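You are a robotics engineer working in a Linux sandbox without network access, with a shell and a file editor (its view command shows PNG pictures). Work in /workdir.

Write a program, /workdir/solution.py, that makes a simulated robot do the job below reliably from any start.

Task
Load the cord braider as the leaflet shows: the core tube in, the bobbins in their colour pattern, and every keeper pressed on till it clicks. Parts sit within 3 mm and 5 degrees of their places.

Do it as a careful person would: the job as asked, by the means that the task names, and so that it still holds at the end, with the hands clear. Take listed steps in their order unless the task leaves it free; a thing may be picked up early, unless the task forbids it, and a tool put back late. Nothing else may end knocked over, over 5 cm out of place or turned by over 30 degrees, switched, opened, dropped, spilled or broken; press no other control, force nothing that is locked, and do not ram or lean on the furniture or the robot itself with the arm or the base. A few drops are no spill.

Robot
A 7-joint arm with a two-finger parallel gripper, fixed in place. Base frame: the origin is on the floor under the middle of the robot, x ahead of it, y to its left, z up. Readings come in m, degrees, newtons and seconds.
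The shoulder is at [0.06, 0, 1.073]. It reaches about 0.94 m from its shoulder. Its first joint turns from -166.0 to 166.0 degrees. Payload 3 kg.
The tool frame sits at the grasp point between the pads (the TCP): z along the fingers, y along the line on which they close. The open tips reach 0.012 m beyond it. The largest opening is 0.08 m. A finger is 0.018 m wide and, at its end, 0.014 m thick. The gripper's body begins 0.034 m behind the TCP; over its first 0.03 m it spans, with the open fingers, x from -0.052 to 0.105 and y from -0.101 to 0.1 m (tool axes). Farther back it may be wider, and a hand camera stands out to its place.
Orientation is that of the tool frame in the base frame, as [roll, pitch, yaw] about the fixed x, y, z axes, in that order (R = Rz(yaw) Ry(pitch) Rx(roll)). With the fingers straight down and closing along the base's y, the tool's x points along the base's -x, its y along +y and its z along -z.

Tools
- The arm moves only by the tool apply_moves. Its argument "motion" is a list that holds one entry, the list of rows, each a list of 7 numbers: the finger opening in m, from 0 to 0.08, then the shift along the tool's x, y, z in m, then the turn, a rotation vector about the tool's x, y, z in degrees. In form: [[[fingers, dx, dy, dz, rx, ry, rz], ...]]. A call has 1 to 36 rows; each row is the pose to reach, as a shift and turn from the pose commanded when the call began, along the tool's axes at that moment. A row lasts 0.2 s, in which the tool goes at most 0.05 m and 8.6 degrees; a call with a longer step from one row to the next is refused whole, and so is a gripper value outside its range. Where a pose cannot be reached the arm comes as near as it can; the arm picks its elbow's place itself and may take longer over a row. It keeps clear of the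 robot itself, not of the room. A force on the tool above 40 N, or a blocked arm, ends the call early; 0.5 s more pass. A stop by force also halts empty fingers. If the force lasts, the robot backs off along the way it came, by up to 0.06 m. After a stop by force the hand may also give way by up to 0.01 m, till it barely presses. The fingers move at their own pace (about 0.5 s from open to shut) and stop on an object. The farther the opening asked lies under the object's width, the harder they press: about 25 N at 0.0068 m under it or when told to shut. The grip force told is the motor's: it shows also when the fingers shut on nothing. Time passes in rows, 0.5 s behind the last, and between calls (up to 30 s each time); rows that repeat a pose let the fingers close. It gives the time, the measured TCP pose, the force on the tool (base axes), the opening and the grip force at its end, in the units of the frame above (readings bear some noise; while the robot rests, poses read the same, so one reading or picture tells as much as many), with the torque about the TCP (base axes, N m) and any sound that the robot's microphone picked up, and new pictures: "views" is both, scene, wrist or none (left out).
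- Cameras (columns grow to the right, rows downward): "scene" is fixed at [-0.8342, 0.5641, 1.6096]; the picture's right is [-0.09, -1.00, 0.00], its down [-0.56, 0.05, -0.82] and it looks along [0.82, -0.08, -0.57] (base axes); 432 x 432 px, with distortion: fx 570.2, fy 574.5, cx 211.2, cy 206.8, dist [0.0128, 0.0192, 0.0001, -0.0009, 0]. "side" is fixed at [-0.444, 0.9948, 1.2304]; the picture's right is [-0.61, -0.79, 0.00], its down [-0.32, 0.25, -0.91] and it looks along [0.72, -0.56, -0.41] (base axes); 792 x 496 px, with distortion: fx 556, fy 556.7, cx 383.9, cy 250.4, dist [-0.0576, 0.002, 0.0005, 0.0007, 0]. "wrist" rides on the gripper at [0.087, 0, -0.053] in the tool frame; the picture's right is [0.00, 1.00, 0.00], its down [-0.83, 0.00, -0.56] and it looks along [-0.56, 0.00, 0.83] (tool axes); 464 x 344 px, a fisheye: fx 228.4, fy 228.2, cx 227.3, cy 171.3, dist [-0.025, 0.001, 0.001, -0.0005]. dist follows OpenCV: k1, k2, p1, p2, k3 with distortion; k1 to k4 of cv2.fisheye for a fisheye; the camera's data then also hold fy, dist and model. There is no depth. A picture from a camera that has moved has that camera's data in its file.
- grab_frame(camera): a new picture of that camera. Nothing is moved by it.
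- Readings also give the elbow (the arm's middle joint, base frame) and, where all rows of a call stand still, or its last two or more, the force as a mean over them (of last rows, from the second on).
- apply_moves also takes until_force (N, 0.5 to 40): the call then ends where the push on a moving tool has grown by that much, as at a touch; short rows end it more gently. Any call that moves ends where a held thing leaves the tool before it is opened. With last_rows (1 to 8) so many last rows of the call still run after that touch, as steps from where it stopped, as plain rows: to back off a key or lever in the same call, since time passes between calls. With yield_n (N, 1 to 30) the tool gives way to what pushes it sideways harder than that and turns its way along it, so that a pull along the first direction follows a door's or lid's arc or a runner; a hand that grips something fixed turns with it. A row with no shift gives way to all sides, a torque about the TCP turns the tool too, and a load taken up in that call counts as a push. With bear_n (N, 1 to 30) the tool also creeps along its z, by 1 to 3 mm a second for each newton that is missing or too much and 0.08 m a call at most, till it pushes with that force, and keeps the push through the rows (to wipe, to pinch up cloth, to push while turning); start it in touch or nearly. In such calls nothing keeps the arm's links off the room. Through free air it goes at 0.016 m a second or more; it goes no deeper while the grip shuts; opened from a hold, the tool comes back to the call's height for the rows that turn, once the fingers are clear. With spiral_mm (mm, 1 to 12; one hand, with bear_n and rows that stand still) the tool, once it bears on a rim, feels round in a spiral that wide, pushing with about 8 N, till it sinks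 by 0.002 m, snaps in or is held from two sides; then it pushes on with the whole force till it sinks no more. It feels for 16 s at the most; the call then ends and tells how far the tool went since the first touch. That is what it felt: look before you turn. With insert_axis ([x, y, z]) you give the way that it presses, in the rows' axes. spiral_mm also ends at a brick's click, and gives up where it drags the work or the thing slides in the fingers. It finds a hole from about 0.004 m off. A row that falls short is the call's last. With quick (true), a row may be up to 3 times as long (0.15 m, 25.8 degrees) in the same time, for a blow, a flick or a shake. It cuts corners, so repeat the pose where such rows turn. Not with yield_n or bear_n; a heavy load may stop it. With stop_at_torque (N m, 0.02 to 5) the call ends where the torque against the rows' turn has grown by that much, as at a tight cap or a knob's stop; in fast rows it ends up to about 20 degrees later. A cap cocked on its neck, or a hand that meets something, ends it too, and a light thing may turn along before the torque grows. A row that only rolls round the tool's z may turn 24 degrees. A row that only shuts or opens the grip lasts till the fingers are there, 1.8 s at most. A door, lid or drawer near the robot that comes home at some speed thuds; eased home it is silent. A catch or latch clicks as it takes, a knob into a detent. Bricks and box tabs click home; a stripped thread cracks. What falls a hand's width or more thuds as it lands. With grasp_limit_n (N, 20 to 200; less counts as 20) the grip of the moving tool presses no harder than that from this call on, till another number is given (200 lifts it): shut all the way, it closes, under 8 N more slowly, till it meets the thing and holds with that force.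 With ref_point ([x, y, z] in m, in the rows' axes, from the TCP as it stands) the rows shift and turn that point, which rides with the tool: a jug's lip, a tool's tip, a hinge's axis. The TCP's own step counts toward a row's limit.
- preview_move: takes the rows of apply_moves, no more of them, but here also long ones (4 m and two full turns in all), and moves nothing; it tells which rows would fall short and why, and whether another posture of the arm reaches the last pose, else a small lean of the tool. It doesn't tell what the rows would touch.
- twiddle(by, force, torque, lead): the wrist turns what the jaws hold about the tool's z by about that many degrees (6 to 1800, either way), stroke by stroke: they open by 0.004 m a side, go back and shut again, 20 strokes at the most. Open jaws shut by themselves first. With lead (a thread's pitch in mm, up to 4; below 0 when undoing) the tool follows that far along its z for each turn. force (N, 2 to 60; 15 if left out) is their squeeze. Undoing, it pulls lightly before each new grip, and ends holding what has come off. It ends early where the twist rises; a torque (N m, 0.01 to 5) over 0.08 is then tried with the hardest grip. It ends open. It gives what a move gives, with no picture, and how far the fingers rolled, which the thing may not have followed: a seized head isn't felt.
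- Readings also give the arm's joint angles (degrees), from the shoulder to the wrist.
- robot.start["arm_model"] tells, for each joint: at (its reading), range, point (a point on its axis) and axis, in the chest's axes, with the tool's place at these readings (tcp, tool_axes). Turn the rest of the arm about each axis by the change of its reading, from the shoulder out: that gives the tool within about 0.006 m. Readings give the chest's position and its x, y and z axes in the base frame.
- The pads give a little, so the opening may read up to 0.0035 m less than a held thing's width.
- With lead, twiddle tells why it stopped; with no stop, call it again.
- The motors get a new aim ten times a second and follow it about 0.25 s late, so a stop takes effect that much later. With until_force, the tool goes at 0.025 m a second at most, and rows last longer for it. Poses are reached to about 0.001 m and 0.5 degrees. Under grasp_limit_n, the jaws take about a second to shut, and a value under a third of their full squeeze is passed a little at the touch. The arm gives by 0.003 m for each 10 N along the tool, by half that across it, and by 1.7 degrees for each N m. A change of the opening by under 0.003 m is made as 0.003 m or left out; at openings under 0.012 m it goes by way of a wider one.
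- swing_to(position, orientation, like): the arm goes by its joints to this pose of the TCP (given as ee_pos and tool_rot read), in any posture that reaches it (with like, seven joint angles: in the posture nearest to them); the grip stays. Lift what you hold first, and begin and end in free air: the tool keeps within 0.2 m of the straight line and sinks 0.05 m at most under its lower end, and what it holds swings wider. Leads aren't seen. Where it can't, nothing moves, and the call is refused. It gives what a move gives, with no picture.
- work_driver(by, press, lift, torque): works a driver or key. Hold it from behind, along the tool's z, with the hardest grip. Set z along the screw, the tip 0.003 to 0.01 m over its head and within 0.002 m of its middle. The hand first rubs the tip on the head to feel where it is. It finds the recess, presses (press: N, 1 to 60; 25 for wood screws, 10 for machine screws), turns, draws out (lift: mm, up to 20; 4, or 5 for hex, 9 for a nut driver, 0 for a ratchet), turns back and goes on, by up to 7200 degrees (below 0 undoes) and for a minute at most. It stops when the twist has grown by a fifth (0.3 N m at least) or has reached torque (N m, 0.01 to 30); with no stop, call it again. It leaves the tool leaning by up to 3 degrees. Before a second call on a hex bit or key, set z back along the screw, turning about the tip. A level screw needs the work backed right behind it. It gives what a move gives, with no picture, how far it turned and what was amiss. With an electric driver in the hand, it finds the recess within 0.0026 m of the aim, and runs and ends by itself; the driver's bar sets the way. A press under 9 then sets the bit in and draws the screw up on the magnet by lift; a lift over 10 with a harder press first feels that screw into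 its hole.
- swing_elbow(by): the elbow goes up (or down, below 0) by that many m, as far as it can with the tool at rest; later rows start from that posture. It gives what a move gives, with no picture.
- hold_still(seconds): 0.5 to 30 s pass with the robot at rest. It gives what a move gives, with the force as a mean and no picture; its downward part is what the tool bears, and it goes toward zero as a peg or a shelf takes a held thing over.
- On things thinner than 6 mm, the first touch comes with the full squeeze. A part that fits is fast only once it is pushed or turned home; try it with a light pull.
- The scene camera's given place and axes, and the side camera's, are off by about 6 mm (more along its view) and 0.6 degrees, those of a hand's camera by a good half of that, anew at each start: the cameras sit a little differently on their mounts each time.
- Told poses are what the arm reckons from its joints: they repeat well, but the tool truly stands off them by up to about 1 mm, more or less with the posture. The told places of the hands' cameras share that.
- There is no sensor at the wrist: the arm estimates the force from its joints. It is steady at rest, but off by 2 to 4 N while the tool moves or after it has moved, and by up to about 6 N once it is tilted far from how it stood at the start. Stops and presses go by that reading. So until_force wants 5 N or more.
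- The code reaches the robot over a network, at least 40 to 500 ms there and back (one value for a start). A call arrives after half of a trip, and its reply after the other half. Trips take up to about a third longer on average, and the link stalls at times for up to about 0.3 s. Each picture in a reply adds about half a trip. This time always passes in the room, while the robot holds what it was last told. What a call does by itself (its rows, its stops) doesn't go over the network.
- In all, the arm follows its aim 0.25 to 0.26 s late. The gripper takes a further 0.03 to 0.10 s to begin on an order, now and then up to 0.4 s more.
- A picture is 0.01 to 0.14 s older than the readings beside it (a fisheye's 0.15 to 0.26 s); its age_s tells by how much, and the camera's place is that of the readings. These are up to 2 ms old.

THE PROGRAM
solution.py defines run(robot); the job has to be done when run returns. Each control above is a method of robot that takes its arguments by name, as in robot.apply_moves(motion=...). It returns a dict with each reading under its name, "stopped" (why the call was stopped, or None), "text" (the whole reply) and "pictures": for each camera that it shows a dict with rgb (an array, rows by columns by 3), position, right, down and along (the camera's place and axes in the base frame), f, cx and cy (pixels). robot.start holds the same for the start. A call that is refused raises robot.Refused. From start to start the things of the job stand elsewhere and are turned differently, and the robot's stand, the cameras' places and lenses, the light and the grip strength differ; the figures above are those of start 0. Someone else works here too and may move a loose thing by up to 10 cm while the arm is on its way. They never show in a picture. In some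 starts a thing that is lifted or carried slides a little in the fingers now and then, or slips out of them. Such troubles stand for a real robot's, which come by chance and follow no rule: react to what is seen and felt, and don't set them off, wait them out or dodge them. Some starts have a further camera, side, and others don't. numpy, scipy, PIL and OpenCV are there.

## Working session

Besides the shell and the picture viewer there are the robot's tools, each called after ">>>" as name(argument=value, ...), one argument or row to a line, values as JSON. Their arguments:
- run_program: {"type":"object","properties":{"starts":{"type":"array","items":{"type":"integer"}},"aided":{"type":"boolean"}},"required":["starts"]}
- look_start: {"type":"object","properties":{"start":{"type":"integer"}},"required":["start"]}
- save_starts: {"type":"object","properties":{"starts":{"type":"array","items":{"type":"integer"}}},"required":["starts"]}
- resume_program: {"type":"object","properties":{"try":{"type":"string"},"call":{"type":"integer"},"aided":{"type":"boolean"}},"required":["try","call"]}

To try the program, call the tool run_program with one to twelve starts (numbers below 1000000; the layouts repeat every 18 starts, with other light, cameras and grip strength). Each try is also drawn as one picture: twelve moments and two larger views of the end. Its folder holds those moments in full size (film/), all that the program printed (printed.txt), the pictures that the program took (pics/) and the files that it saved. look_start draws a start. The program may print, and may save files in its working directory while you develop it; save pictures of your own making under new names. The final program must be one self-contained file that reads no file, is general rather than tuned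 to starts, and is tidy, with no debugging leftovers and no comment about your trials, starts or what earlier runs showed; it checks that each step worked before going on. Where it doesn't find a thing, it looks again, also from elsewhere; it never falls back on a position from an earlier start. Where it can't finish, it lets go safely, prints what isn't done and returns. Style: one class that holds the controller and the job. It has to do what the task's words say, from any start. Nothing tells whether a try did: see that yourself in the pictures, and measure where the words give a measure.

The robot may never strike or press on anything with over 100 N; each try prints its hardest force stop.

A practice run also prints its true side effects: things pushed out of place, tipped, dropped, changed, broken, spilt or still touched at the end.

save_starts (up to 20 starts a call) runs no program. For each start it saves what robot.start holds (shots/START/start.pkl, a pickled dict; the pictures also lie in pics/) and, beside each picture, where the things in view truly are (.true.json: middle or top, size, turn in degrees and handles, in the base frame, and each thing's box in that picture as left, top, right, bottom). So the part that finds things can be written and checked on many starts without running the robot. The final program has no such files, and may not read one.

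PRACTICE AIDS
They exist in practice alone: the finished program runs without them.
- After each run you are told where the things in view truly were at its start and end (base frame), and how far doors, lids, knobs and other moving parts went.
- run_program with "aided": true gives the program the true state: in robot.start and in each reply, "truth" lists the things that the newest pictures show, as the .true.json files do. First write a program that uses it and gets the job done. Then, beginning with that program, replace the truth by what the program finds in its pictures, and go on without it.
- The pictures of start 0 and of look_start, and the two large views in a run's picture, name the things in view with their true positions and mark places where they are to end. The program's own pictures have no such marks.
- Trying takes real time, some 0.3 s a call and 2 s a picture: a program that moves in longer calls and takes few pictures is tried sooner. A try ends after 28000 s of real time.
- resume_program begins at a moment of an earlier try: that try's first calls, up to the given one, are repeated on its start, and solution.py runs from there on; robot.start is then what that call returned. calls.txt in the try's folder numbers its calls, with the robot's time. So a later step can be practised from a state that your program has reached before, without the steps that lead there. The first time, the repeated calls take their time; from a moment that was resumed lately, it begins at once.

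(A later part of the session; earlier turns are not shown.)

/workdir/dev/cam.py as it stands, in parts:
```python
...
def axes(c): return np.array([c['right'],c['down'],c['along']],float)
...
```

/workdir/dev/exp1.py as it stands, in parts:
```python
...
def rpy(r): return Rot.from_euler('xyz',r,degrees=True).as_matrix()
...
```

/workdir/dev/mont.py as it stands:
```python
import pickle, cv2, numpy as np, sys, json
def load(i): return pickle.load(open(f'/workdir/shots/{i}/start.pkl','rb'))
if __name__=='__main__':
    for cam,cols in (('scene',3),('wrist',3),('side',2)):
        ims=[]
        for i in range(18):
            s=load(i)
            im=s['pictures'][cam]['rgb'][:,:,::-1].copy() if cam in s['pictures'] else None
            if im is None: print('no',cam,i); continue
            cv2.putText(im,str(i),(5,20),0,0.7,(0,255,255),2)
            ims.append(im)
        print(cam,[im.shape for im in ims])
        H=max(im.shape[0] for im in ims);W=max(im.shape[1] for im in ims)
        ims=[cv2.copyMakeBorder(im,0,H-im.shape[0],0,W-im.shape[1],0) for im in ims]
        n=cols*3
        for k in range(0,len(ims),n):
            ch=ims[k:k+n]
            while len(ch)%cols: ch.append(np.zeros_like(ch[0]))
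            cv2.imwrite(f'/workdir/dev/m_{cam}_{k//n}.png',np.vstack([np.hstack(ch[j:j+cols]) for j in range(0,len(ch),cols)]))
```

```bash
cd /workdir; cat dev/ba.py dev/plan0.py dev/sheet.py; cat solution.py
```

```text
import sys; sys.path.insert(0,'/workdir/dev')
from cam import *; import pickle
from scipy.spatial.transform import Rotation as Rot
from scipy.optimize import least_squares
from scipy.ndimage import map_coordinates, gaussian_filter
D='/workdir/runs/005_start0/'
L=lambda n: pickle.load(open(D+n+'.pkl','rb'))
views=[L(f'c{k}') for k in range(22)]
MA=np.radians(34.21)
M=np.array([[0,1,0],[-np.cos(MA),0,-np.sin(MA)],[-np.sin(MA),0,np.cos(MA)]])
def fix(v):
    c=v['pic']; R=axes(c).T@M
    c['position']=np.array(v['ee'])+R@np.array([0.0864,0,-0.0532]); return v
views=[fix(v) for v in views]
def moved(c,x):
    c=dict(c); A=axes(c); u,_,vt=np.linalg.svd(A); A=u@vt
    c['position']=np.array(c['position'])+x[:3]@A
    A=Rot.from_rotvec(x[3:6]).as_matrix().T@A
    c['right'],c['down'],c['along']=A
    return c
# model samples: (kind, k, angle)
def circles(sh):
    Rg,rg,rh,rr,zr,rd,zd,Ro,Ri,rc,zc=sh[:11]
    C=[]
    for k in range(8):
        a=k*np.pi/4; u=np.array([np.cos(a),np.sin(a)])
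        t=np.radians([b+q*90 for q in range(4) for b in np.arange(16,75,6)])+a
        C.append((*(Rg*u),0,rg,t,-1,0))
        C.append((*(Rg*u),0,rh,np.arange(8)*np.pi/4,1,1))
        C.append((*((Ri if k%2 else Ro)*u),zc,rc,np.arange(24)*np.pi/12,1,4))
    C.append((0,0,zr,rr,np.arange(24)*np.pi/12,-1,2))
    C.append((0,0,zd,rd,np.arange(90)*np.pi/45,1,3))
    P=[];N=[];S=[];K=[]
    for x,y,z,r,t,s,kind in C:
        n=np.stack([np.cos(t),np.sin(t),0*t],1); P.append(np.array([x,y,z])+r*n); N.append(n); S+= [s]*len(t); K+=[kind]*len(t)
    return np.vstack(P),np.vstack(N),np.array(S),np.array(K)
def world(b,P): return P@Rot.from_euler('z',b[3]).as_matrix().T+b[:3]
def visible(c,b,sh,P,K):
    o=Rot.from_euler('z',-b[3]).as_matrix()@(c['position']-b[:3]); ok=np.ones(len(P),bool)
    for k in range(8):
        a=k*np.pi/4; q=(sh[8] if k%2 else sh[7])*np.array([np.cos(a),np.sin(a)])
        for z,r in [(sh[10],sh[9]+.002),(sh[10]/2,0.014)]+[(z,0.006) for z in np.arange(0.016,0.09,0.004)]:
            t=(z-P[:,2])/(o[2]-P[:,2]); X=P[:,:2]+t[:,None]*(o[:2]-P[:,:2])
            ok&=~((np.linalg.norm(X-q,axis=1)<r)&(t>1e-3))
    return ok
def search(gray,uv,n,sgn,w):
    t=np.arange(-w-1,w+1.01,0.5); q=uv[:,None]+t[None,:,None]*n[:,None]
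    v=map_coordinates(gray,[q[...,1],q[...,0]],order=1)
    d=(v[:,2:]-v[:,:-2])*sgn[:,None]; i=np.clip(d.argmax(1),1,d.shape[1]-2); r=np.arange(len(d))
    a,b,c=d[r,i-1],d[r,i],d[r,i+1]
    off=t[1:-1][i]+0.5*np.clip((a-c)/(2*(a-2*b+c)-1e-9),-1,1)
    return off,np.where((b>=a)&(b>=c),b,0)
if __name__=='__main__':
    sh=np.array([0.084,0.031,0.0035,0.0155,0.002,0.125,-0.002,0.106,0.062,0.017,0.012])
    b=np.array([0.2976,0.4772,0.785,np.radians(45)])
    grays=[gaussian_filter(v['pic']['rgb'].astype(float).mean(2),0.6) for v in views]
    he=np.zeros(6); loc=np.zeros((len(views),6)); intr=np.zeros(4); bias=0
    def cam(i,he,loc,intr):
        c=moved(moved(views[i]['pic'],he),loc); c['f']+=intr[0];c['fy']+=intr[1];c['cx']+=intr[2];c['cy']+=intr[3]; return c
    for it,w in enumerate((7,6,5,4,3,2,2,2)):
        obs=[]
        P,N,S,K=circles(sh)
        for i in range(len(views)):
            c=cam(i,he,loc[i],intr); uv=project(c,world(b,P))
            T=np.stack([-N[:,1],N[:,0],N[:,2]],1)
            tt=project(c,world(b,P+1e-4*T))-uv; n=np.stack([tt[:,1],-tt[:,0]],1); n/=np.linalg.norm(n,axis=1)[:,None]
            n*=np.sign(((project(c,world(b,P+1e-4*N))-uv)*n).sum(1))[:,None]
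            off,st=search(grays[i],uv,n,S,w)
            ok=visible(c,b,sh,P,K)&(st>5)&(uv[:,1]>4)&(uv[:,1]<222)&(uv[:,0]>40)&(uv[:,0]<420)
            if it<3: ok&=(K==0)|(K==2)
            obs.append((ok,(uv+off[:,None]*n)[ok],n[ok]))
        free=it>=4
        def res(x,split=False):
            P=circles(x[10:21])[0]; W=world(x[:4],P); r=[]
            lc=x[26:].reshape(-1,6) if free else loc
            for i,(ok,q,n) in enumerate(obs):
                r.append(((project(cam(i,x[4:10],lc[i],x[21:25]),W[ok])-q)*n).sum(1)+x[25]*S[ok])
            if split: return r
            r.append(x[21:25]*(0.3 if free else 30)); r.append((x[10:21]-sh)*(300 if it<3 else 1))
            r.append((lc*np.array([1000]*3+[300]*3)*1.0).ravel())
            return np.concatenate(r)
        x0=np.r_[b,he,sh,intr,bias]
        if free: x0=np.r_[x0,loc.ravel()]
        s=least_squares(res,x0,loss='cauchy' if it>2 else 'soft_l1',f_scale=0.5,x_scale='jac',max_nfev=8)
        x=s.x; b,he,sh,intr,bias=x[:4],x[4:10],x[10:21],x[21:25],x[25]
        if free: loc=x[26:].reshape(-1,6)
        r=res(x,True)
        print(it,'mad',np.round(np.median(np.abs(np.concatenate(r))),3),'b',b[:3].round(4),np.degrees(b[3]).round(2),'he',(he[:3]*1e3).round(2),np.degrees(he[3:]).round(2),'sh',(sh*1e3).round(2),intr.round(2),round(bias,2),flush=True)
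    for i in range(len(views)): print(i,len(r[i]),np.median(np.abs(r[i])).round(2),(loc[i,:3]*1e3).round(2),np.degrees(loc[i,3:]).round(2))
    pickle.dump((b,he,sh,intr,loc),open('/workdir/dev/ba.pkl','wb'))
import sys; sys.path.insert(0,'/workdir/dev')
import numpy as np, pickle
from base import down; from tr import truth
out=pickle.load(open('/workdir/dev/braiders.pkl','rb'))
S=np.array([0.06,0,1.073])
def boxes(g):
    h=g/2
    B=[((-.022,-.102,-.06),(.022,.102,-.034)),((-.032,-.102,-.1),(.032,.102,-.06)),((-.053,-.018,-.085),(-.02,.018,-.042)),((.072,-.018,-.09),(.113,.018,-.045)),((.03,-.008,-.1),(.08,.008,-.068)),((-.045,-.092,-.16),(.045,.102,-.1)),((-.046,-.046,-.27),(.046,.046,-.16))]
    for s in (1,-1):
        for (x,y0,y1,z0,z1) in ((.009,h,h+.015,-.008,.012),(.0105,h+.003,h+.027,-.034,-.008)):
            B.append(((-x,min(s*y0,s*y1),z0),(x,max(s*y0,s*y1),z1)))
    return np.array(B)
def cyl(c,r,z0,z1,d=0.006):
    P=[]
    n=max(8,int(2*np.pi*r/d)); t=np.arange(n)*2*np.pi/n
    for z in np.linspace(z0,z1,int((z1-z0)/0.01)+2): P.append(np.c_[c[0]+r*np.cos(t),c[1]+r*np.sin(t),t*0+z])
    for q in np.arange(r-0.012,0,-0.012):
        n=max(4,int(2*np.pi*q/0.012)); t=np.arange(n)*2*np.pi/n; P.append(np.c_[c[0]+q*np.cos(t),c[1]+q*np.sin(t),t*0+z1])
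    return np.vstack(P)
def seg(P,a,b):
    t=np.clip((P-a)@(b-a)/((b-a)@(b-a)),0,1); return np.linalg.norm(P-a-t[:,None]*(b-a),axis=1)
def wrist(p,R):
    z=R[:,2]; F=p-0.207*z; u=S-F; u-=z*(u@z); u/=np.linalg.norm(u); return F+0.088*u,np.cross(z,u)
def clear(p,R,g,P):
    B=boxes(g); Q=(P-p)@R; c=B.mean(1); h=(B[:,1]-B[:,0])/2
    d=np.abs(Q[:,None]-c)-h; d=np.linalg.norm(np.maximum(d,0),axis=2)+np.minimum(d.max(2),0)
    low=(p[2]+c@R[2]-h@np.abs(R[2]))[:7].min()-0.74
    W,ax=wrist(p,R)
    return min(d.min(),low,seg(P,W-.08*ax,W+.08*ax).min()-.055,seg(P,W,W+(S-W)*.4).min()-.06),np.linalg.norm(W-S)
def world(C,a,loaded):
    N=np.array([np.cos(a),np.sin(a)]);E=np.array([N[1],-N[0]]); P=[cyl(C,0.131,0.74,0.784)]
    for k in range(8):
        q=C+(0.0625 if k%2 else 0.1075)*np.array([np.cos(a+k*np.pi/4),np.sin(a+k*np.pi/4)])
        P+=[cyl(q,0.018,0.79,0.848 if loaded else 0.796),cyl(q,0.0105 if loaded else 0.004,0.79,0.867 if loaded else 0.86)]
    P.append(np.array([[*(C+N*n+E*e),z] for n in np.linspace(.115,.172,7) for e in np.linspace(-.04,.04,9) for z in (.76,.78,.795)]))
    P.append(np.array([[*(C+N*(.255+(z-.74)*.49)+E*e),z] for e in np.linspace(-.19,.26,40) for z in np.linspace(.74,1.01,25)]))
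    return np.vstack(P)
def best(t,P):
    r=t['size'][0]/2; c=np.array(t['centre']); az=np.degrees(np.arctan2(c[1],c[0]-.06)); P=P[np.linalg.norm(P[:,:2]-c[:2],axis=1)<0.33]
    res=(-9,)
    for tilt in (0,10,-10,20,-20,27,-27,35,-35,42,-42,50,-50):
        th=np.radians(tilt); z=max(t['foot_top_z'][1]-0.008,0.744+0.012*np.cos(th)+0.009*abs(np.sin(th)))
        for y in range(-105,200,15):
            R=down(az+y,tilt); p=np.r_[c[:2],z]
            if np.linalg.norm(wrist(p,R)[0]-S)>0.712: continue
            cl,re=clear(p,R,2*r+0.012,P)
            if cl>res[0]+0.001: res=(cl,tilt,y,re)
        if res[0]>0.006: break
    return res
if __name__=='__main__':
  for i in range(18):
    c=[out[j]['wrist'] for j in (i,i+18) if out[j]['wrist'][0]>0.55]
    C=np.mean([v[1:3] for v in c],0); a=np.radians(out[i]['scene'][3]); T=truth(i); line=[]
    for t in T:
        keeper='keeper' in t['name']
        O=np.vstack([cyl(u['centre'],u['size'][0]/2,0.74,u['foot_top_z'][1]) for u in T if u is not t and (not keeper or 'keeper' in u['name'])])
        b=best(t,np.vstack([O,world(C,a,True)]))
        if b[0]<0.006 or b[1]!=0:
            s=f"{t['name'][:3]} r{np.linalg.norm(t['centre'][:2]-C):.3f} {np.round(b,3).tolist()}"
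            if b[0]<0.006: s+=' BARE '+str(np.round(best(t,np.vstack([O,world(C,a,False)])),3).tolist())
            line.append(s)
    print(i,'; '.join(line),flush=True)
import sys,pickle,cv2,numpy as np
D=sys.argv[1]; names=sys.argv[2:]
ims=[]
for n in names:
    im=pickle.load(open(f'{D}/{n}.pkl','rb'))['pic']['rgb']; im=(255*(im/255.)**0.7).astype(np.uint8)[:,:,::-1].copy()
    if im.shape[0]!=344: im=cv2.resize(im,(464,344))
    cv2.putText(im,n,(5,20),0,0.7,(0,255,255),2); ims.append(im)
while len(ims)%4: ims.append(ims[0]*0)
cv2.imwrite('/workdir/dev/a.png',np.vstack([np.hstack(ims[i:i+4]) for i in range(0,len(ims),4)]))
import numpy as np, cv2, pickle
from scipy.spatial.transform import Rotation as Rot
def rpy(r): return Rot.from_euler('xyz',r,degrees=True).as_matrix()
class Arm:
    def __init__(s,robot):
        s.r=robot; s.last=robot.start
        s.p=np.array(robot.start['ee_pos'],float); s.R=rpy(robot.start['tool_rot']); s.g=robot.start['opening']
        s.n=0
    def move(s,p=None,R=None,g=None,step=0.045,astep=8.0,hold=0,**kw):
        p=s.p if p is None else np.array(p,float); R=s.R if R is None else R
        g=s.g if g is None else g
        d=s.R.T@(p-s.p); w=Rot.from_matrix(s.R.T@R).as_rotvec(degrees=True)
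        n=int(max(1,np.ceil(np.linalg.norm(d)/step),np.ceil(np.linalg.norm(w)/astep)))
        if n+hold>36:
            f=0.5
            s.move(s.p+(p-s.p)*f,s.R@Rot.from_rotvec(w*f,degrees=True).as_matrix(),g,step,astep)
            return s.move(p,R,g,step,astep,hold,**kw)
        rows=[[g,*(d*(i+1)/n),*(w*(i+1)/n)] for i in range(n)]
        rows+= [rows[-1]]*hold
        rows=[[float(x) for x in r] for r in rows]
        o=s.r.apply_moves(motion=[rows],**kw)
        s.last=o; s.g=g
        if o['stopped']:
            s.p=np.array(o['ee_pos'],float); s.R=rpy(o['tool_rot'])
        else:
            s.p=p; s.R=R
        return o
    def snap(s,name,cam='wrist'):
        o=s.r.grab_frame(camera=cam)
        pic=o['pictures'][cam]
        pickle.dump({'pic':pic,'ee':s.last['ee_pos'],'rot':s.last['tool_rot'],'p':s.p,'R':s.R,'truth':o.get('truth')},open(name+'.pkl','wb'))
        return o
def down(yaw,pitch=0):
    # yaw: direction (deg) that the camera looks to; pitch>0 tilts the view up
    R0=np.array([[-1,0,0],[0,1,0],[0,0,-1.]])
    return Rot.from_euler('z',yaw,degrees=True).as_matrix()@Rot.from_euler('y',-pitch,degrees=True).as_matrix()@R0
def show(tag,o):
    extra={k:v for k,v in o.items() if k not in ('text','pictures','truth','ee_pos','tool_rot','wrist_force','opening','finger_force','joint angles','elbow','chest position','chest axes','t','torque') and not k.startswith('joints allow') and v is not None}
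    print(tag,o['t'],o['ee_pos'],o['tool_rot'],'F',o['wrist_force'],'g',o['opening'],o['finger_force'],extra)
def tr(o,name,near):
    T=[t for t in o.get('truth') or [] if name in t['name']]
    if T: print('   truth',min(T,key=lambda t:np.linalg.norm(np.array(t['centre'][:2])-near[:2])))
def run(robot):
    a=Arm(robot)
    def pv(poses):
        rows=[[0.08,*map(float,a.R.T@(np.array(p)-a.p)),*map(float,Rot.from_matrix(a.R.T@R).as_rotvec(degrees=True))] for p,R in poses]
        o=robot.preview_move(motion=[rows]); print({k:v for k,v in o.items() if k!='text'}); print('--')
    a.move([0.25,0.6,0.95],down(72+90))
    pv([([0.25,0.6,0.9],down(72+90))])
    for t in (0,20,30,40):
        print('tilt',t)
        pv([([0.25,0.65,0.93],down(74+180)),([0.3,0.84,0.88],down(74+180,-t)),([0.3,0.84,0.783],down(74+180,-t))])
    pv([([0.25,0.6,0.95],down(74+180)),([0.25,0.6,0.95],down(74+230))])
    pv([([0.1,0.22,0.95],down(74)),([0.1,0.22,0.76],down(74))])
    a.move([0.25,0.65,0.93],down(74+180))
    show('far',a.move([0.3,0.84,0.90],down(74+180,-38),hold=2)); print(a.last['joint angles'])
    show('far',a.move([0.3,0.84,0.85],hold=2)); print(a.last['joint angles']); a.snap('far0')
    show('far',a.move([0.3,0.84,0.787],hold=2,step=0.01,until_force=8)); print(a.last['joint angles']); a.snap('far1'); a.snap('far2','side')
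    a.move([0.3,0.84,0.90])
    a.move([0.25,0.65,0.95],down(74+180))
    a.move([0.25,0.6,1.0],down(74+60))
    B=np.array([0.3029,0.4717,0]); N=np.array([.7071,.7071,0]); E=np.array([.7071,-.7071,0])
    for i,(e,n,y) in enumerate(((-0.35,-0.05,45+30),(-0.3,0.1,45+90),(0.3,-0.05,45),(0.3,0.1,45-90))):
        a.move(B+E*e+N*n+[0,0,1.0],down(y),hold=1); a.snap(f's{i}')
```

View /workdir/start0/pics/000_side.png

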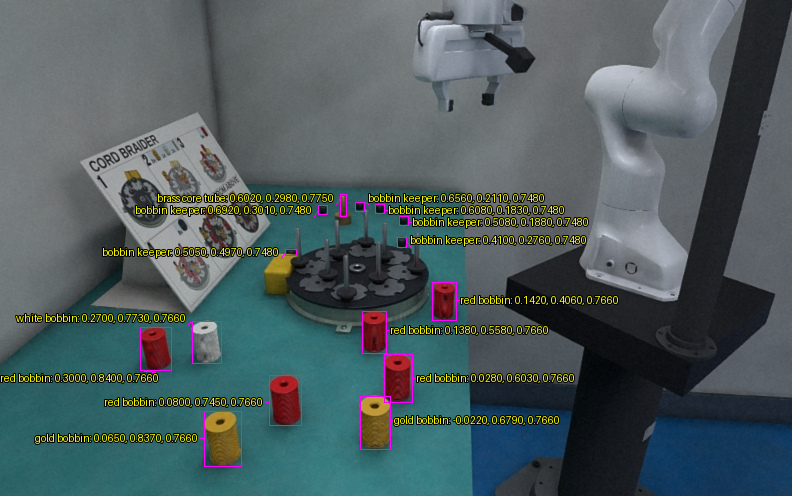

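View /workdir/start0/pics/000_wrist.png

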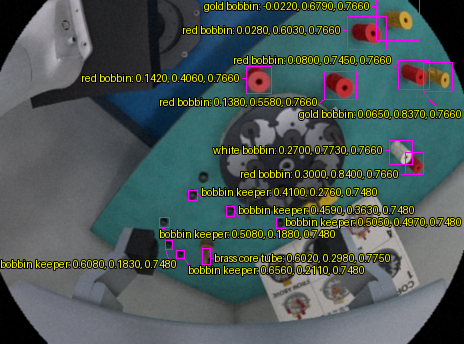

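```bash
cd /workdir; python3 dev/sheet.py runs/003_start0 leaf0 leaf1 leaf2 leaf3 leaf4 leaf5 leaf_all top0 top1 top2 top3 top4; cp dev/a.png dev/b.png; python3 dev/sheet.py runs/006_start0 t0 t1 t2 t3 b0 b1 b2 b3 k0 k1 k2 k3; cat shots/0/pics/000_wrist.true.json | head -c 1500; cat shots/0/pics/000_wrist.json; python3 -c "
import pickle
s=pickle.load(open('shots/0/start.pkl','rb'))
for k,v in s.items():
    if k!='pictures': print(k,v)
"
```

```text
{"time_s": 0.0, "things": [{"name": "red bobbin", "centre": [0.028, 0.603, 0.766], "size": [0.036, 0.036, 0.052], "yaw": 7.0, "tilt": 0, "foot_top_z": [0.74, 0.792], "box": [347, 16, 386, 49]}, {"name": "gold bobbin", "centre": [-0.022, 0.679, 0.766], "size": [0.036, 0.036, 0.052], "yaw": -35.0, "tilt": 0, "foot_top_z": [0.74, 0.792], "box": [376, -1, 419, 40]}, {"name": "red bobbin", "centre": [0.138, 0.558, 0.766], "size": [0.036, 0.036, 0.052], "yaw": 116.0, "tilt": 0, "foot_top_z": [0.74, 0.792], "box": [324, 71, 356, 99]}, {"name": "white bobbin", "centre": [0.27, 0.773, 0.766], "size": [0.036, 0.036, 0.052], "yaw": 148.0, "tilt": 0, "foot_top_z": [0.74, 0.792], "box": [389, 140, 412, 164]}, {"name": "red bobbin", "centre": [0.3, 0.84, 0.766], "size": [0.036, 0.036, 0.052], "yaw": -144.0, "tilt": 0, "foot_top_z": [0.74, 0.792], "box": [405, 152, 423, 174]}, {"name": "red bobbin", "centre": [0.142, 0.406, 0.766], "size": [0.036, 0.036, 0.052], "yaw": -125.0, "tilt": 0, "foot_top_z": [0.74, 0.792], "box": [246, 66, 271, 93]}, {"name": "gold bobbin", "centre": [0.065, 0.837, 0.766], "size": [0.036, 0.036, 0.052], "yaw": -92.0, "tilt": 0, "foot_top_z": [0.74, 0.792], "box": [423, 62, 452, 91]}, {"name": "red bobbin", "centre": [0.08, 0.745, 0.766], "size": [0.036, 0.036, 0.052], "yaw": -165.0, "tilt": 0, "foot_top_z": [0.74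, 0.792], "box": [398, 60, 429, 89]}, {"name": "brass core tube", "centre": [0.602, 0.298, 0.775], "size": [0.014, 0.014, 0.07], "yaw": -45.0, "tilt": 0, {"position": [0.0688, 0.3648, 1.1472], "right": [0.0018, 1.0, 0.0008], "down": [0.8269, -0.002, 0.5624], "along": [0.5624, -0.0004, -0.8269], "f": 228.4, "cx": 227.3, "cy": 171.3, "fy": 228.2, "dist": [-0.025, 0.001, 0.001, -0.0005], "model": "fisheye", "age_s": 0.159}stopped None
text t: 0.0
ee_pos: [0.1559, 0.3634, 1.094]
tool_rot: [-180.0, -0.1, 179.9]
wrist_force: [0.0, 0.0, 0.0]
torque: [0.0, 0.0, 0.0]
opening: 0.08
finger_force: 0.0
joint angles: [74.6, -31.7, 0.5, 146.2, 0.4, 65.4, 75.0]
elbow: [0.034, -0.0921, 1.385]
chest position: [0.0, -0.0001, 1.073]
chest axes: [[1.0, 0.0, 0.0], [0.0, 1.0, 0.0], [0.0, 0.0, 1.0]]
t 0.0
ee_pos [0.1559, 0.3634, 1.094]
tool_rot [-180.0, -0.1, 179.9]
wrist_force [0.0, 0.0, 0.0]
torque [0.0, 0.0, 0.0]
opening 0.08
finger_force 0.0
joint angles [74.6, -31.7, 0.5, 146.2, 0.4, 65.4, 75.0]
elbow [0.034, -0.0921, 1.385]
chest position [0.0, -0.0001, 1.073]
chest axes [[1.0, 0.0, 0.0], [0.0, 1.0, 0.0], [0.0, 0.0, 1.0]]
arm_model {'at': [74.64, -31.7, 0.52, 146.22, 0.38, 65.45, 75.04], 'range': [[-164.0, 164.0], [-99.0, 99.0], [-164.0, 164.0], [6.0, 174.0], [-164.0, 164.0], [-33.0, 179.0], [-209.0, 119.0]], 'point': [[0.06, 0.0, 0.0], [0.06, 0.0, 0.0], [0.016, -0.1601, 0.2689], [0.0339, -0.0922, 0.3122], [0.133, 0.2783, 0.2279], [0.133, 0.2783, 0.2279], [0.1558, 0.3634, 0.121]], 'axis': [[0.0, 0.0, 1.0], [-0.9643, 0.2648, 0.0], [-0.1392, -0.5067, 0.8508], [-0.9663, 0.2574, -0.0048], [0.2361, 0.8787, -0.415], [-0.9656, 0.26, 0.0013], [-0.0011, 0.0009, -1.0]], 'slides': [False, False, False, False, False, False, False], 'tcp': [0.1557, 0.3635, 0.021], 'tool_axes': [[-1.0, 0.0019, 0.0011],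 [0.0019, 1.0, 0.0009], [-0.0011, 0.0009, -1.0]]}
```

View /workdir/dev/b.png

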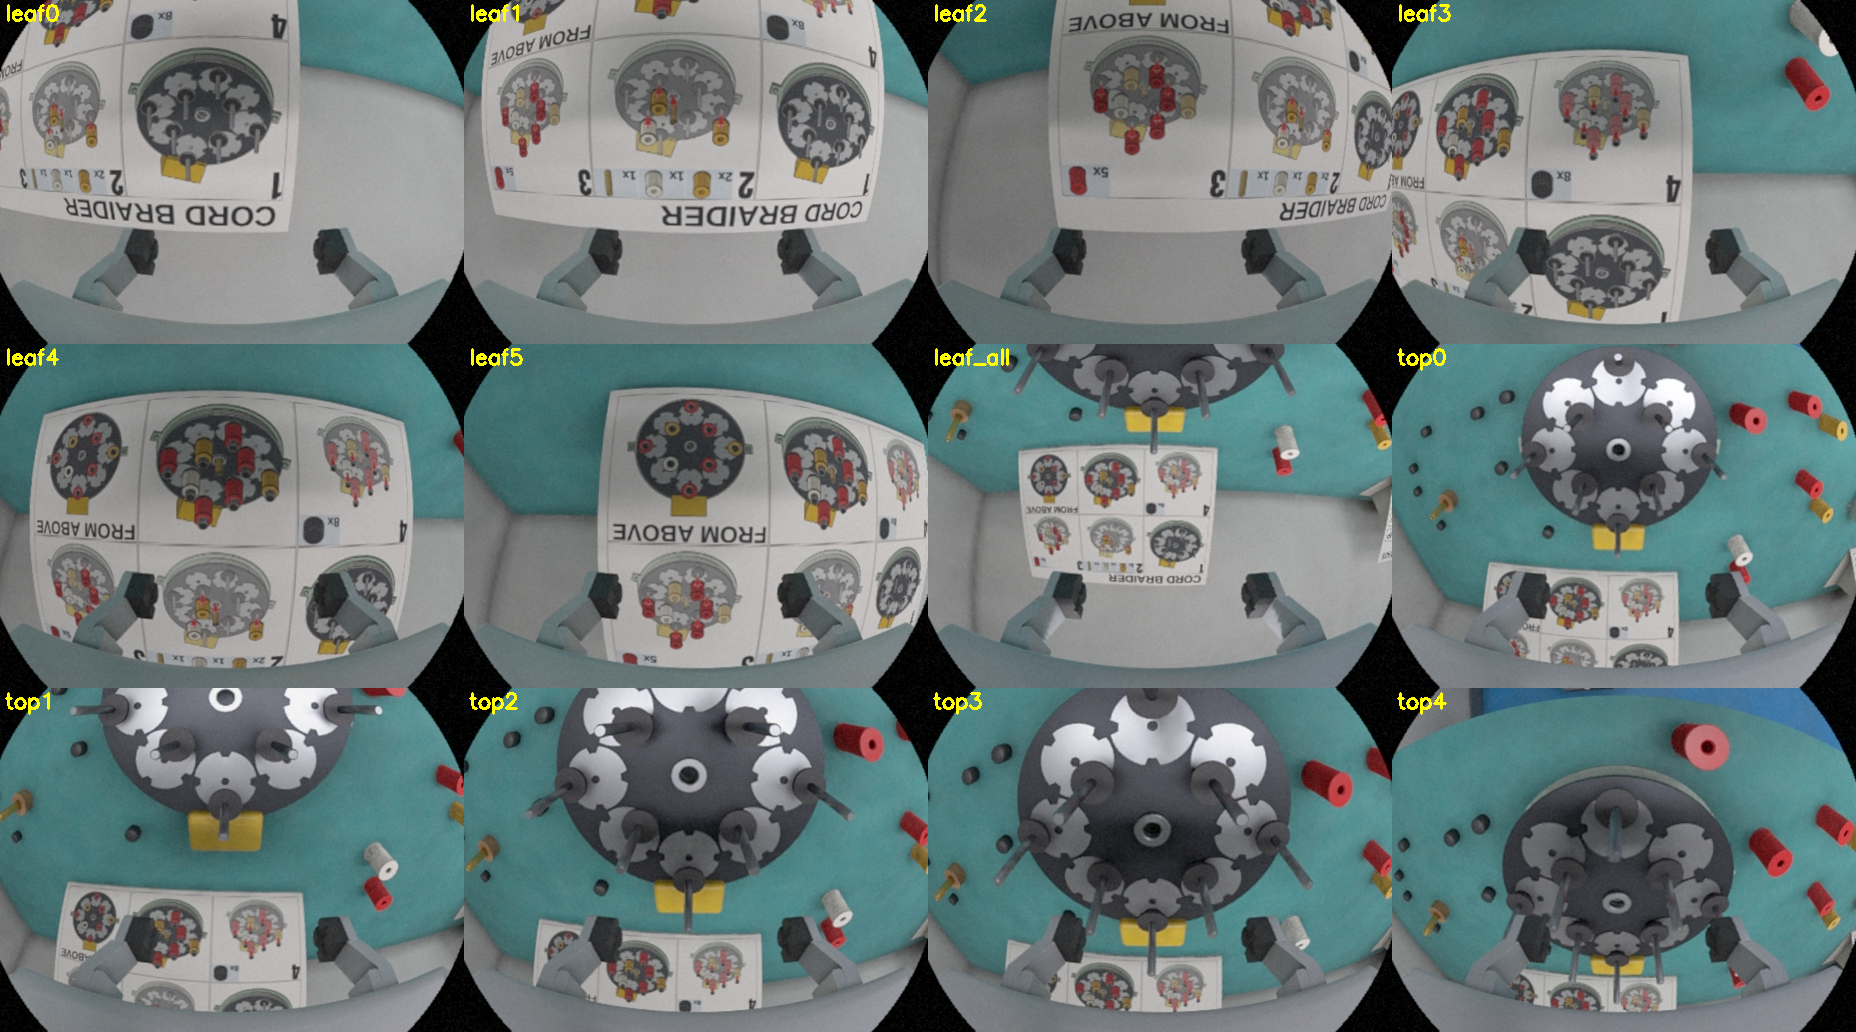

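View /workdir/dev/a.png

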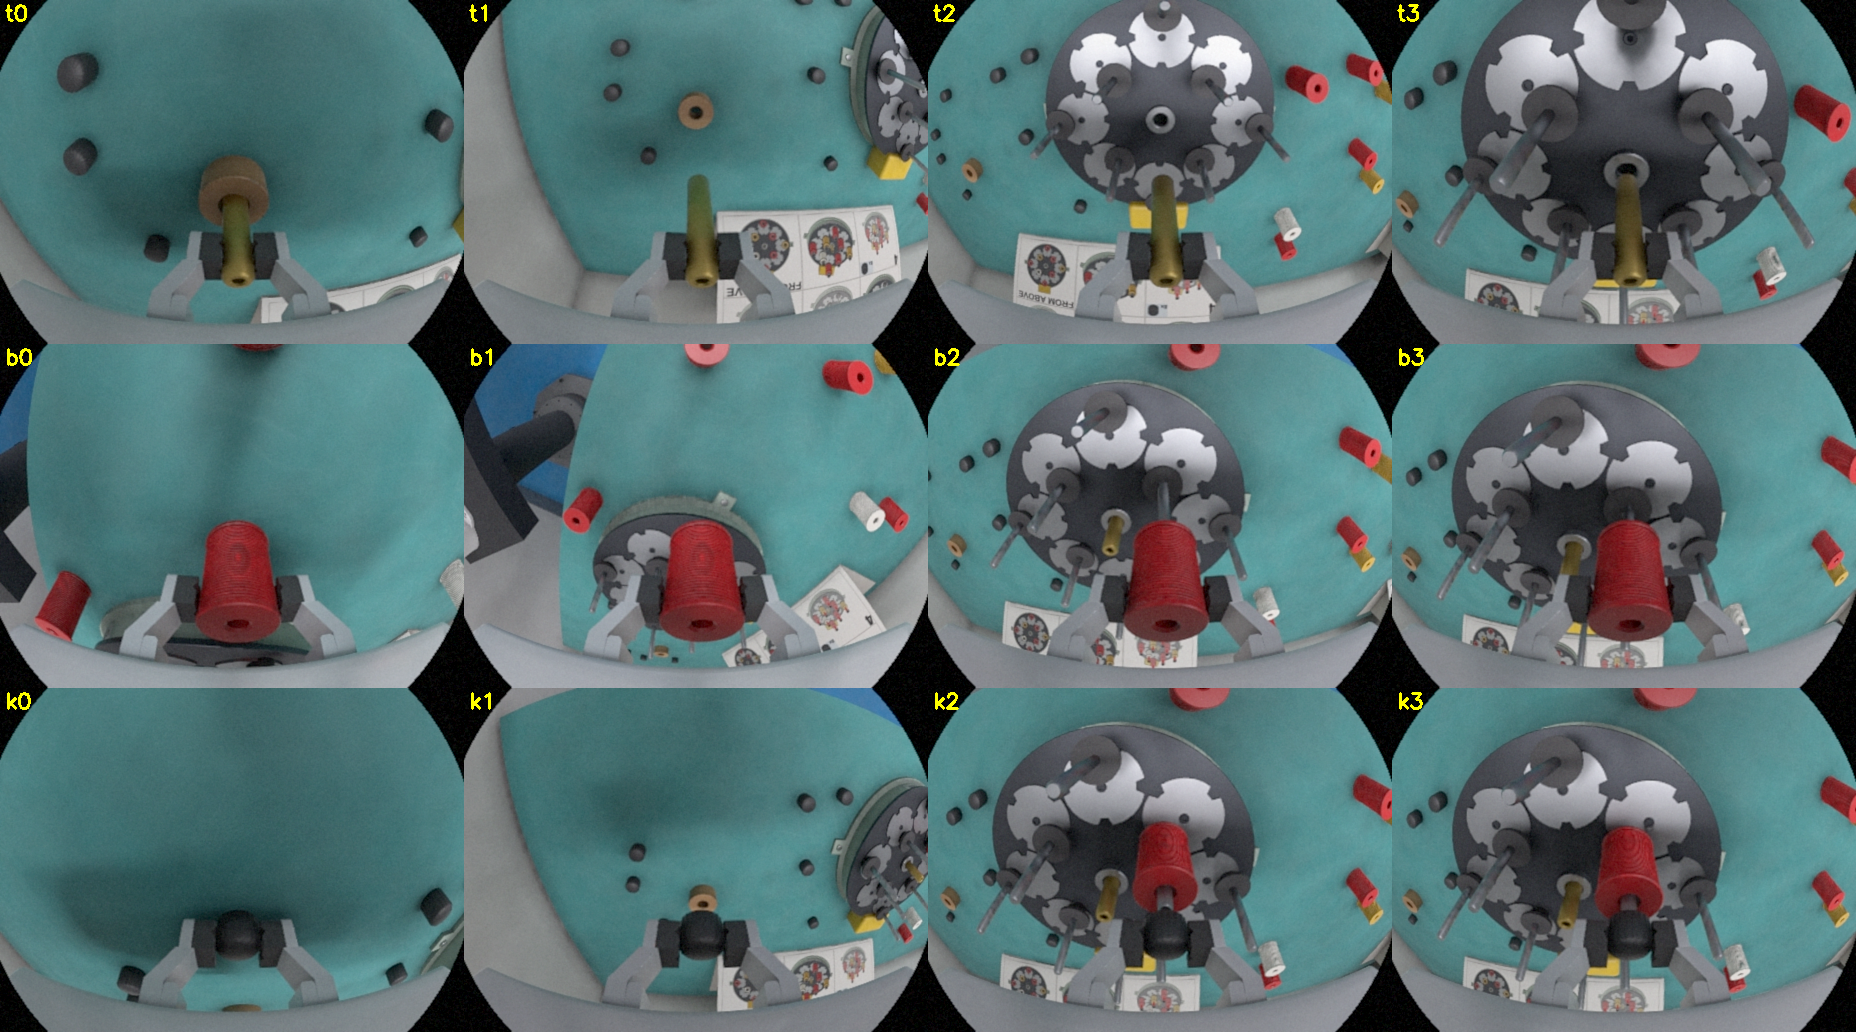

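```bash
cd /workdir; cat > dev/v6.py <<'E'
import sys; sys.path.insert(0,'/workdir/dev')
from mont import load; from base import rpy; import numpy as np
from cam import axes
for i in list(range(0,37,2)):
    s=load(i); c=s['pictures']['wrist']; R=rpy(s['tool_rot'])
    print(i,c['rgb'].shape,np.round((np.array(c['position'])-s['ee_pos'])@R,4),np.round(axes(c)[2]@R,3),c['f'],c['fy'],c['cx'],c['cy'],c['dist'],s['ee_pos'],s['tool_rot'],s['chest position'],s['arm_model']['point'][0],s['joint angles'][6])
E
python3 dev/v6.py
```

```text
0 (344, 464, 3) [ 0.0872  0.0012 -0.053 ] [-0.564  0.001  0.826] 228.4 228.2 227.3 171.3 [-0.025   0.001   0.001  -0.0005] [0.1559, 0.3634, 1.094] [-180.0, -0.1, 179.9] [0.0, -0.0001, 1.073] [0.06, 0.0, 0.0] 75.0
2 (344, 464, 3) [ 0.086  -0.0008 -0.0534] [-0.563 -0.     0.827] 228.4 228.2 227.3 171.3 [-0.025   0.001   0.001  -0.0005] [0.0452, 0.4069, 1.0844] [179.9, 0.0, -179.9] [0.0, -0.0, 1.073] [0.06, 0.0, 0.0] 81.6
4 (344, 464, 3) [ 0.087  -0.0012 -0.0532] [-0.565  0.001  0.825] 228.4 228.2 227.3 171.3 [-0.025   0.001   0.001  -0.0005] [0.2951, 0.4603, 1.1215] [180.0, 0.0, -180.0] [-0.0, -0.0001, 1.0731] [0.06, 0.0, 0.0] 62.9
6 (344, 464, 3) [ 0.0868  0.0014 -0.0531] [-0.562  0.001  0.827] 228.4 228.2 227.3 171.3 [-0.025   0.001   0.001  -0.0005] [0.4428, 0.0774, 1.0688] [180.0, 0.0, -180.0] [0.0001, -0.0001, 1.0729] [0.06, 0.0, 0.0] 11.0
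8 (344, 464, 3) [ 0.0875  0.001  -0.0528] [-0.562  0.     0.827] 228.4 228.2 227.3 171.3 [-0.025   0.001   0.001  -0.0005] [0.2963, 0.3788, 1.1151] [-180.0, 0.0, -180.0] [0.0001, 0.0002, 1.0729] [0.06, 0.0, 0.0] 61.9
10 (344, 464, 3) [ 0.0859 -0.0011 -0.0532] [-0.562 -0.001  0.827] 228.4 228.2 227.3 171.3 [-0.025   0.001   0.001  -0.0005] [0.2882, 0.39, 1.1303] [180.0, 0.0, -179.9] [-0.0001, -0.0, 1.073] [0.06, 0.0, 0.0] 60.9
12 (344, 464, 3) [ 0.0876 -0.0006 -0.0534] [-0.563 -0.001  0.826] 228.4 228.2 227.3 171.3 [-0.025   0.001   0.001  -0.0005] [0.3527, 0.3332, 1.0399] [179.9, 0.0, -180.0] [0.0, 0.0, 1.0729] [0.06, 0.0, 0.0] 49.9
14 (344, 464, 3) [ 0.0853 -0.0003 -0.0534] [-0.562 -0.001  0.827] 228.4 228.2 227.3 171.3 [-0.025   0.001   0.001  -0.0005] [0.4693, -0.1651, 1.0937] [179.9, 0.0, -180.0] [-0.0002, 0.0, 1.0728] [0.06, 0.0, 0.0] -17.1
16 (344, 464, 3) [ 0.0862 -0.0015 -0.0534] [-0.562  0.     0.827] 228.4 228.2 227.3 171.3 [-0.025   0.001   0.001  -0.0005] [0.394, 0.1136, 1.1214] [179.9, 0.1, -179.9] [0.0001, 0.0001, 1.0729] [0.06, 0.0, 0.0] 17.5
18 (344, 464, 3) [ 0.0856  0.0002 -0.0529] [-0.563 -0.001  0.826] 228.4 228.2 227.3 171.3 [-0.025   0.001   0.001  -0.0005] [0.4958, 0.2003, 1.1292] [180.0, 0.0, 180.0] [-0.0, -0.0002, 1.0728] [0.06, 0.0, 0.0] 24.5
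20 (344, 464, 3) [ 0.0856 -0.0007 -0.0532] [-0.562  0.002  0.827] 228.4 228.2 227.3 171.3 [-0.025   0.001   0.001  -0.0005] [0.4029, 0.3365, 1.0965] [180.0, 0.0, 180.0] [-0.0, 0.0001, 1.0729] [0.06, 0.0, 0.0] 44.1
22 (344, 464, 3) [ 0.0855  0.0006 -0.0534] [-0.563  0.     0.827] 228.4 228.2 227.3 171.3 [-0.025   0.001   0.001  -0.0005] [0.1561, 0.4523, 1.1155] [180.0, 0.0, -180.0] [-0.0001, 0.0002, 1.0729] [0.06, 0.0, 0.0] 77.8
24 (344, 464, 3) [ 0.0878 -0.0007 -0.053 ] [-0.562 -0.002  0.827] 228.4 228.2 227.3 171.3 [-0.025   0.001   0.001  -0.0005] [0.4305, 0.2239, 1.0625] [-180.0, 0.0, 180.0] [-0.0, 0.0001, 1.0731] [0.06, 0.0, 0.0] 30.7
26 (344, 464, 3) [ 0.0851 -0.0001 -0.0529] [-0.562 -0.001  0.827] 228.4 228.2 227.3 171.3 [-0.025   0.001   0.001  -0.0005] [0.3705, 0.303, 1.1058] [180.0, 0.0, -180.0] [0.0001, -0.0001, 1.073] [0.06, 0.0, 0.0] 44.3
28 (344, 464, 3) [ 0.086  -0.0011 -0.0533] [-0.561 -0.     0.828] 228.4 228.2 227.3 171.3 [-0.025   0.001   0.001  -0.0005] [0.4221, 0.2396, 1.0821] [180.0, 0.0, 180.0] [0.0002, -0.0001, 1.0732] [0.06, 0.0, 0.0] 33.2
30 (344, 464, 3) [ 0.0875 -0.0014 -0.0533] [-0.561 -0.001  0.828] 228.4 228.2 227.3 171.3 [-0.025   0.001   0.001  -0.0005] [0.2832, 0.4347, 1.0608] [180.0, 0.1, -180.0] [0.0, -0.0, 1.0728] [0.06, 0.0, 0.0] 62.8
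32 (344, 464, 3) [ 0.088  -0.001  -0.0531] [-0.562 -0.     0.827] 228.4 228.2 227.3 171.3 [-0.025   0.001   0.001  -0.0005] [0.3885, -0.2135, 1.1343] [180.0, 0.0, -180.0] [0.0, -0.0, 1.073] [0.06, 0.0, 0.0] -31.8
34 (344, 464, 3) [ 0.0877  0.0007 -0.0532] [-0.562 -0.002  0.828] 228.4 228.2 227.3 171.3 [-0.025   0.001   0.001  -0.0005] [0.4247, -0.1474, 1.0767] [-180.0, 0.0, -180.0] [-0.0, -0.0, 1.0731] [0.06, 0.0, 0.0] -21.5
36 (344, 464, 3) [ 0.0869  0.001  -0.0534] [-0.562  0.001  0.827] 228.4 228.2 227.3 171.3 [-0.025   0.001   0.001  -0.0005] [0.4153, 0.2507, 1.0982] [-180.0, 0.0, -180.0] [0.0002, -0.0002, 1.0729] [0.06, 0.0, 0.0] 35.1
```

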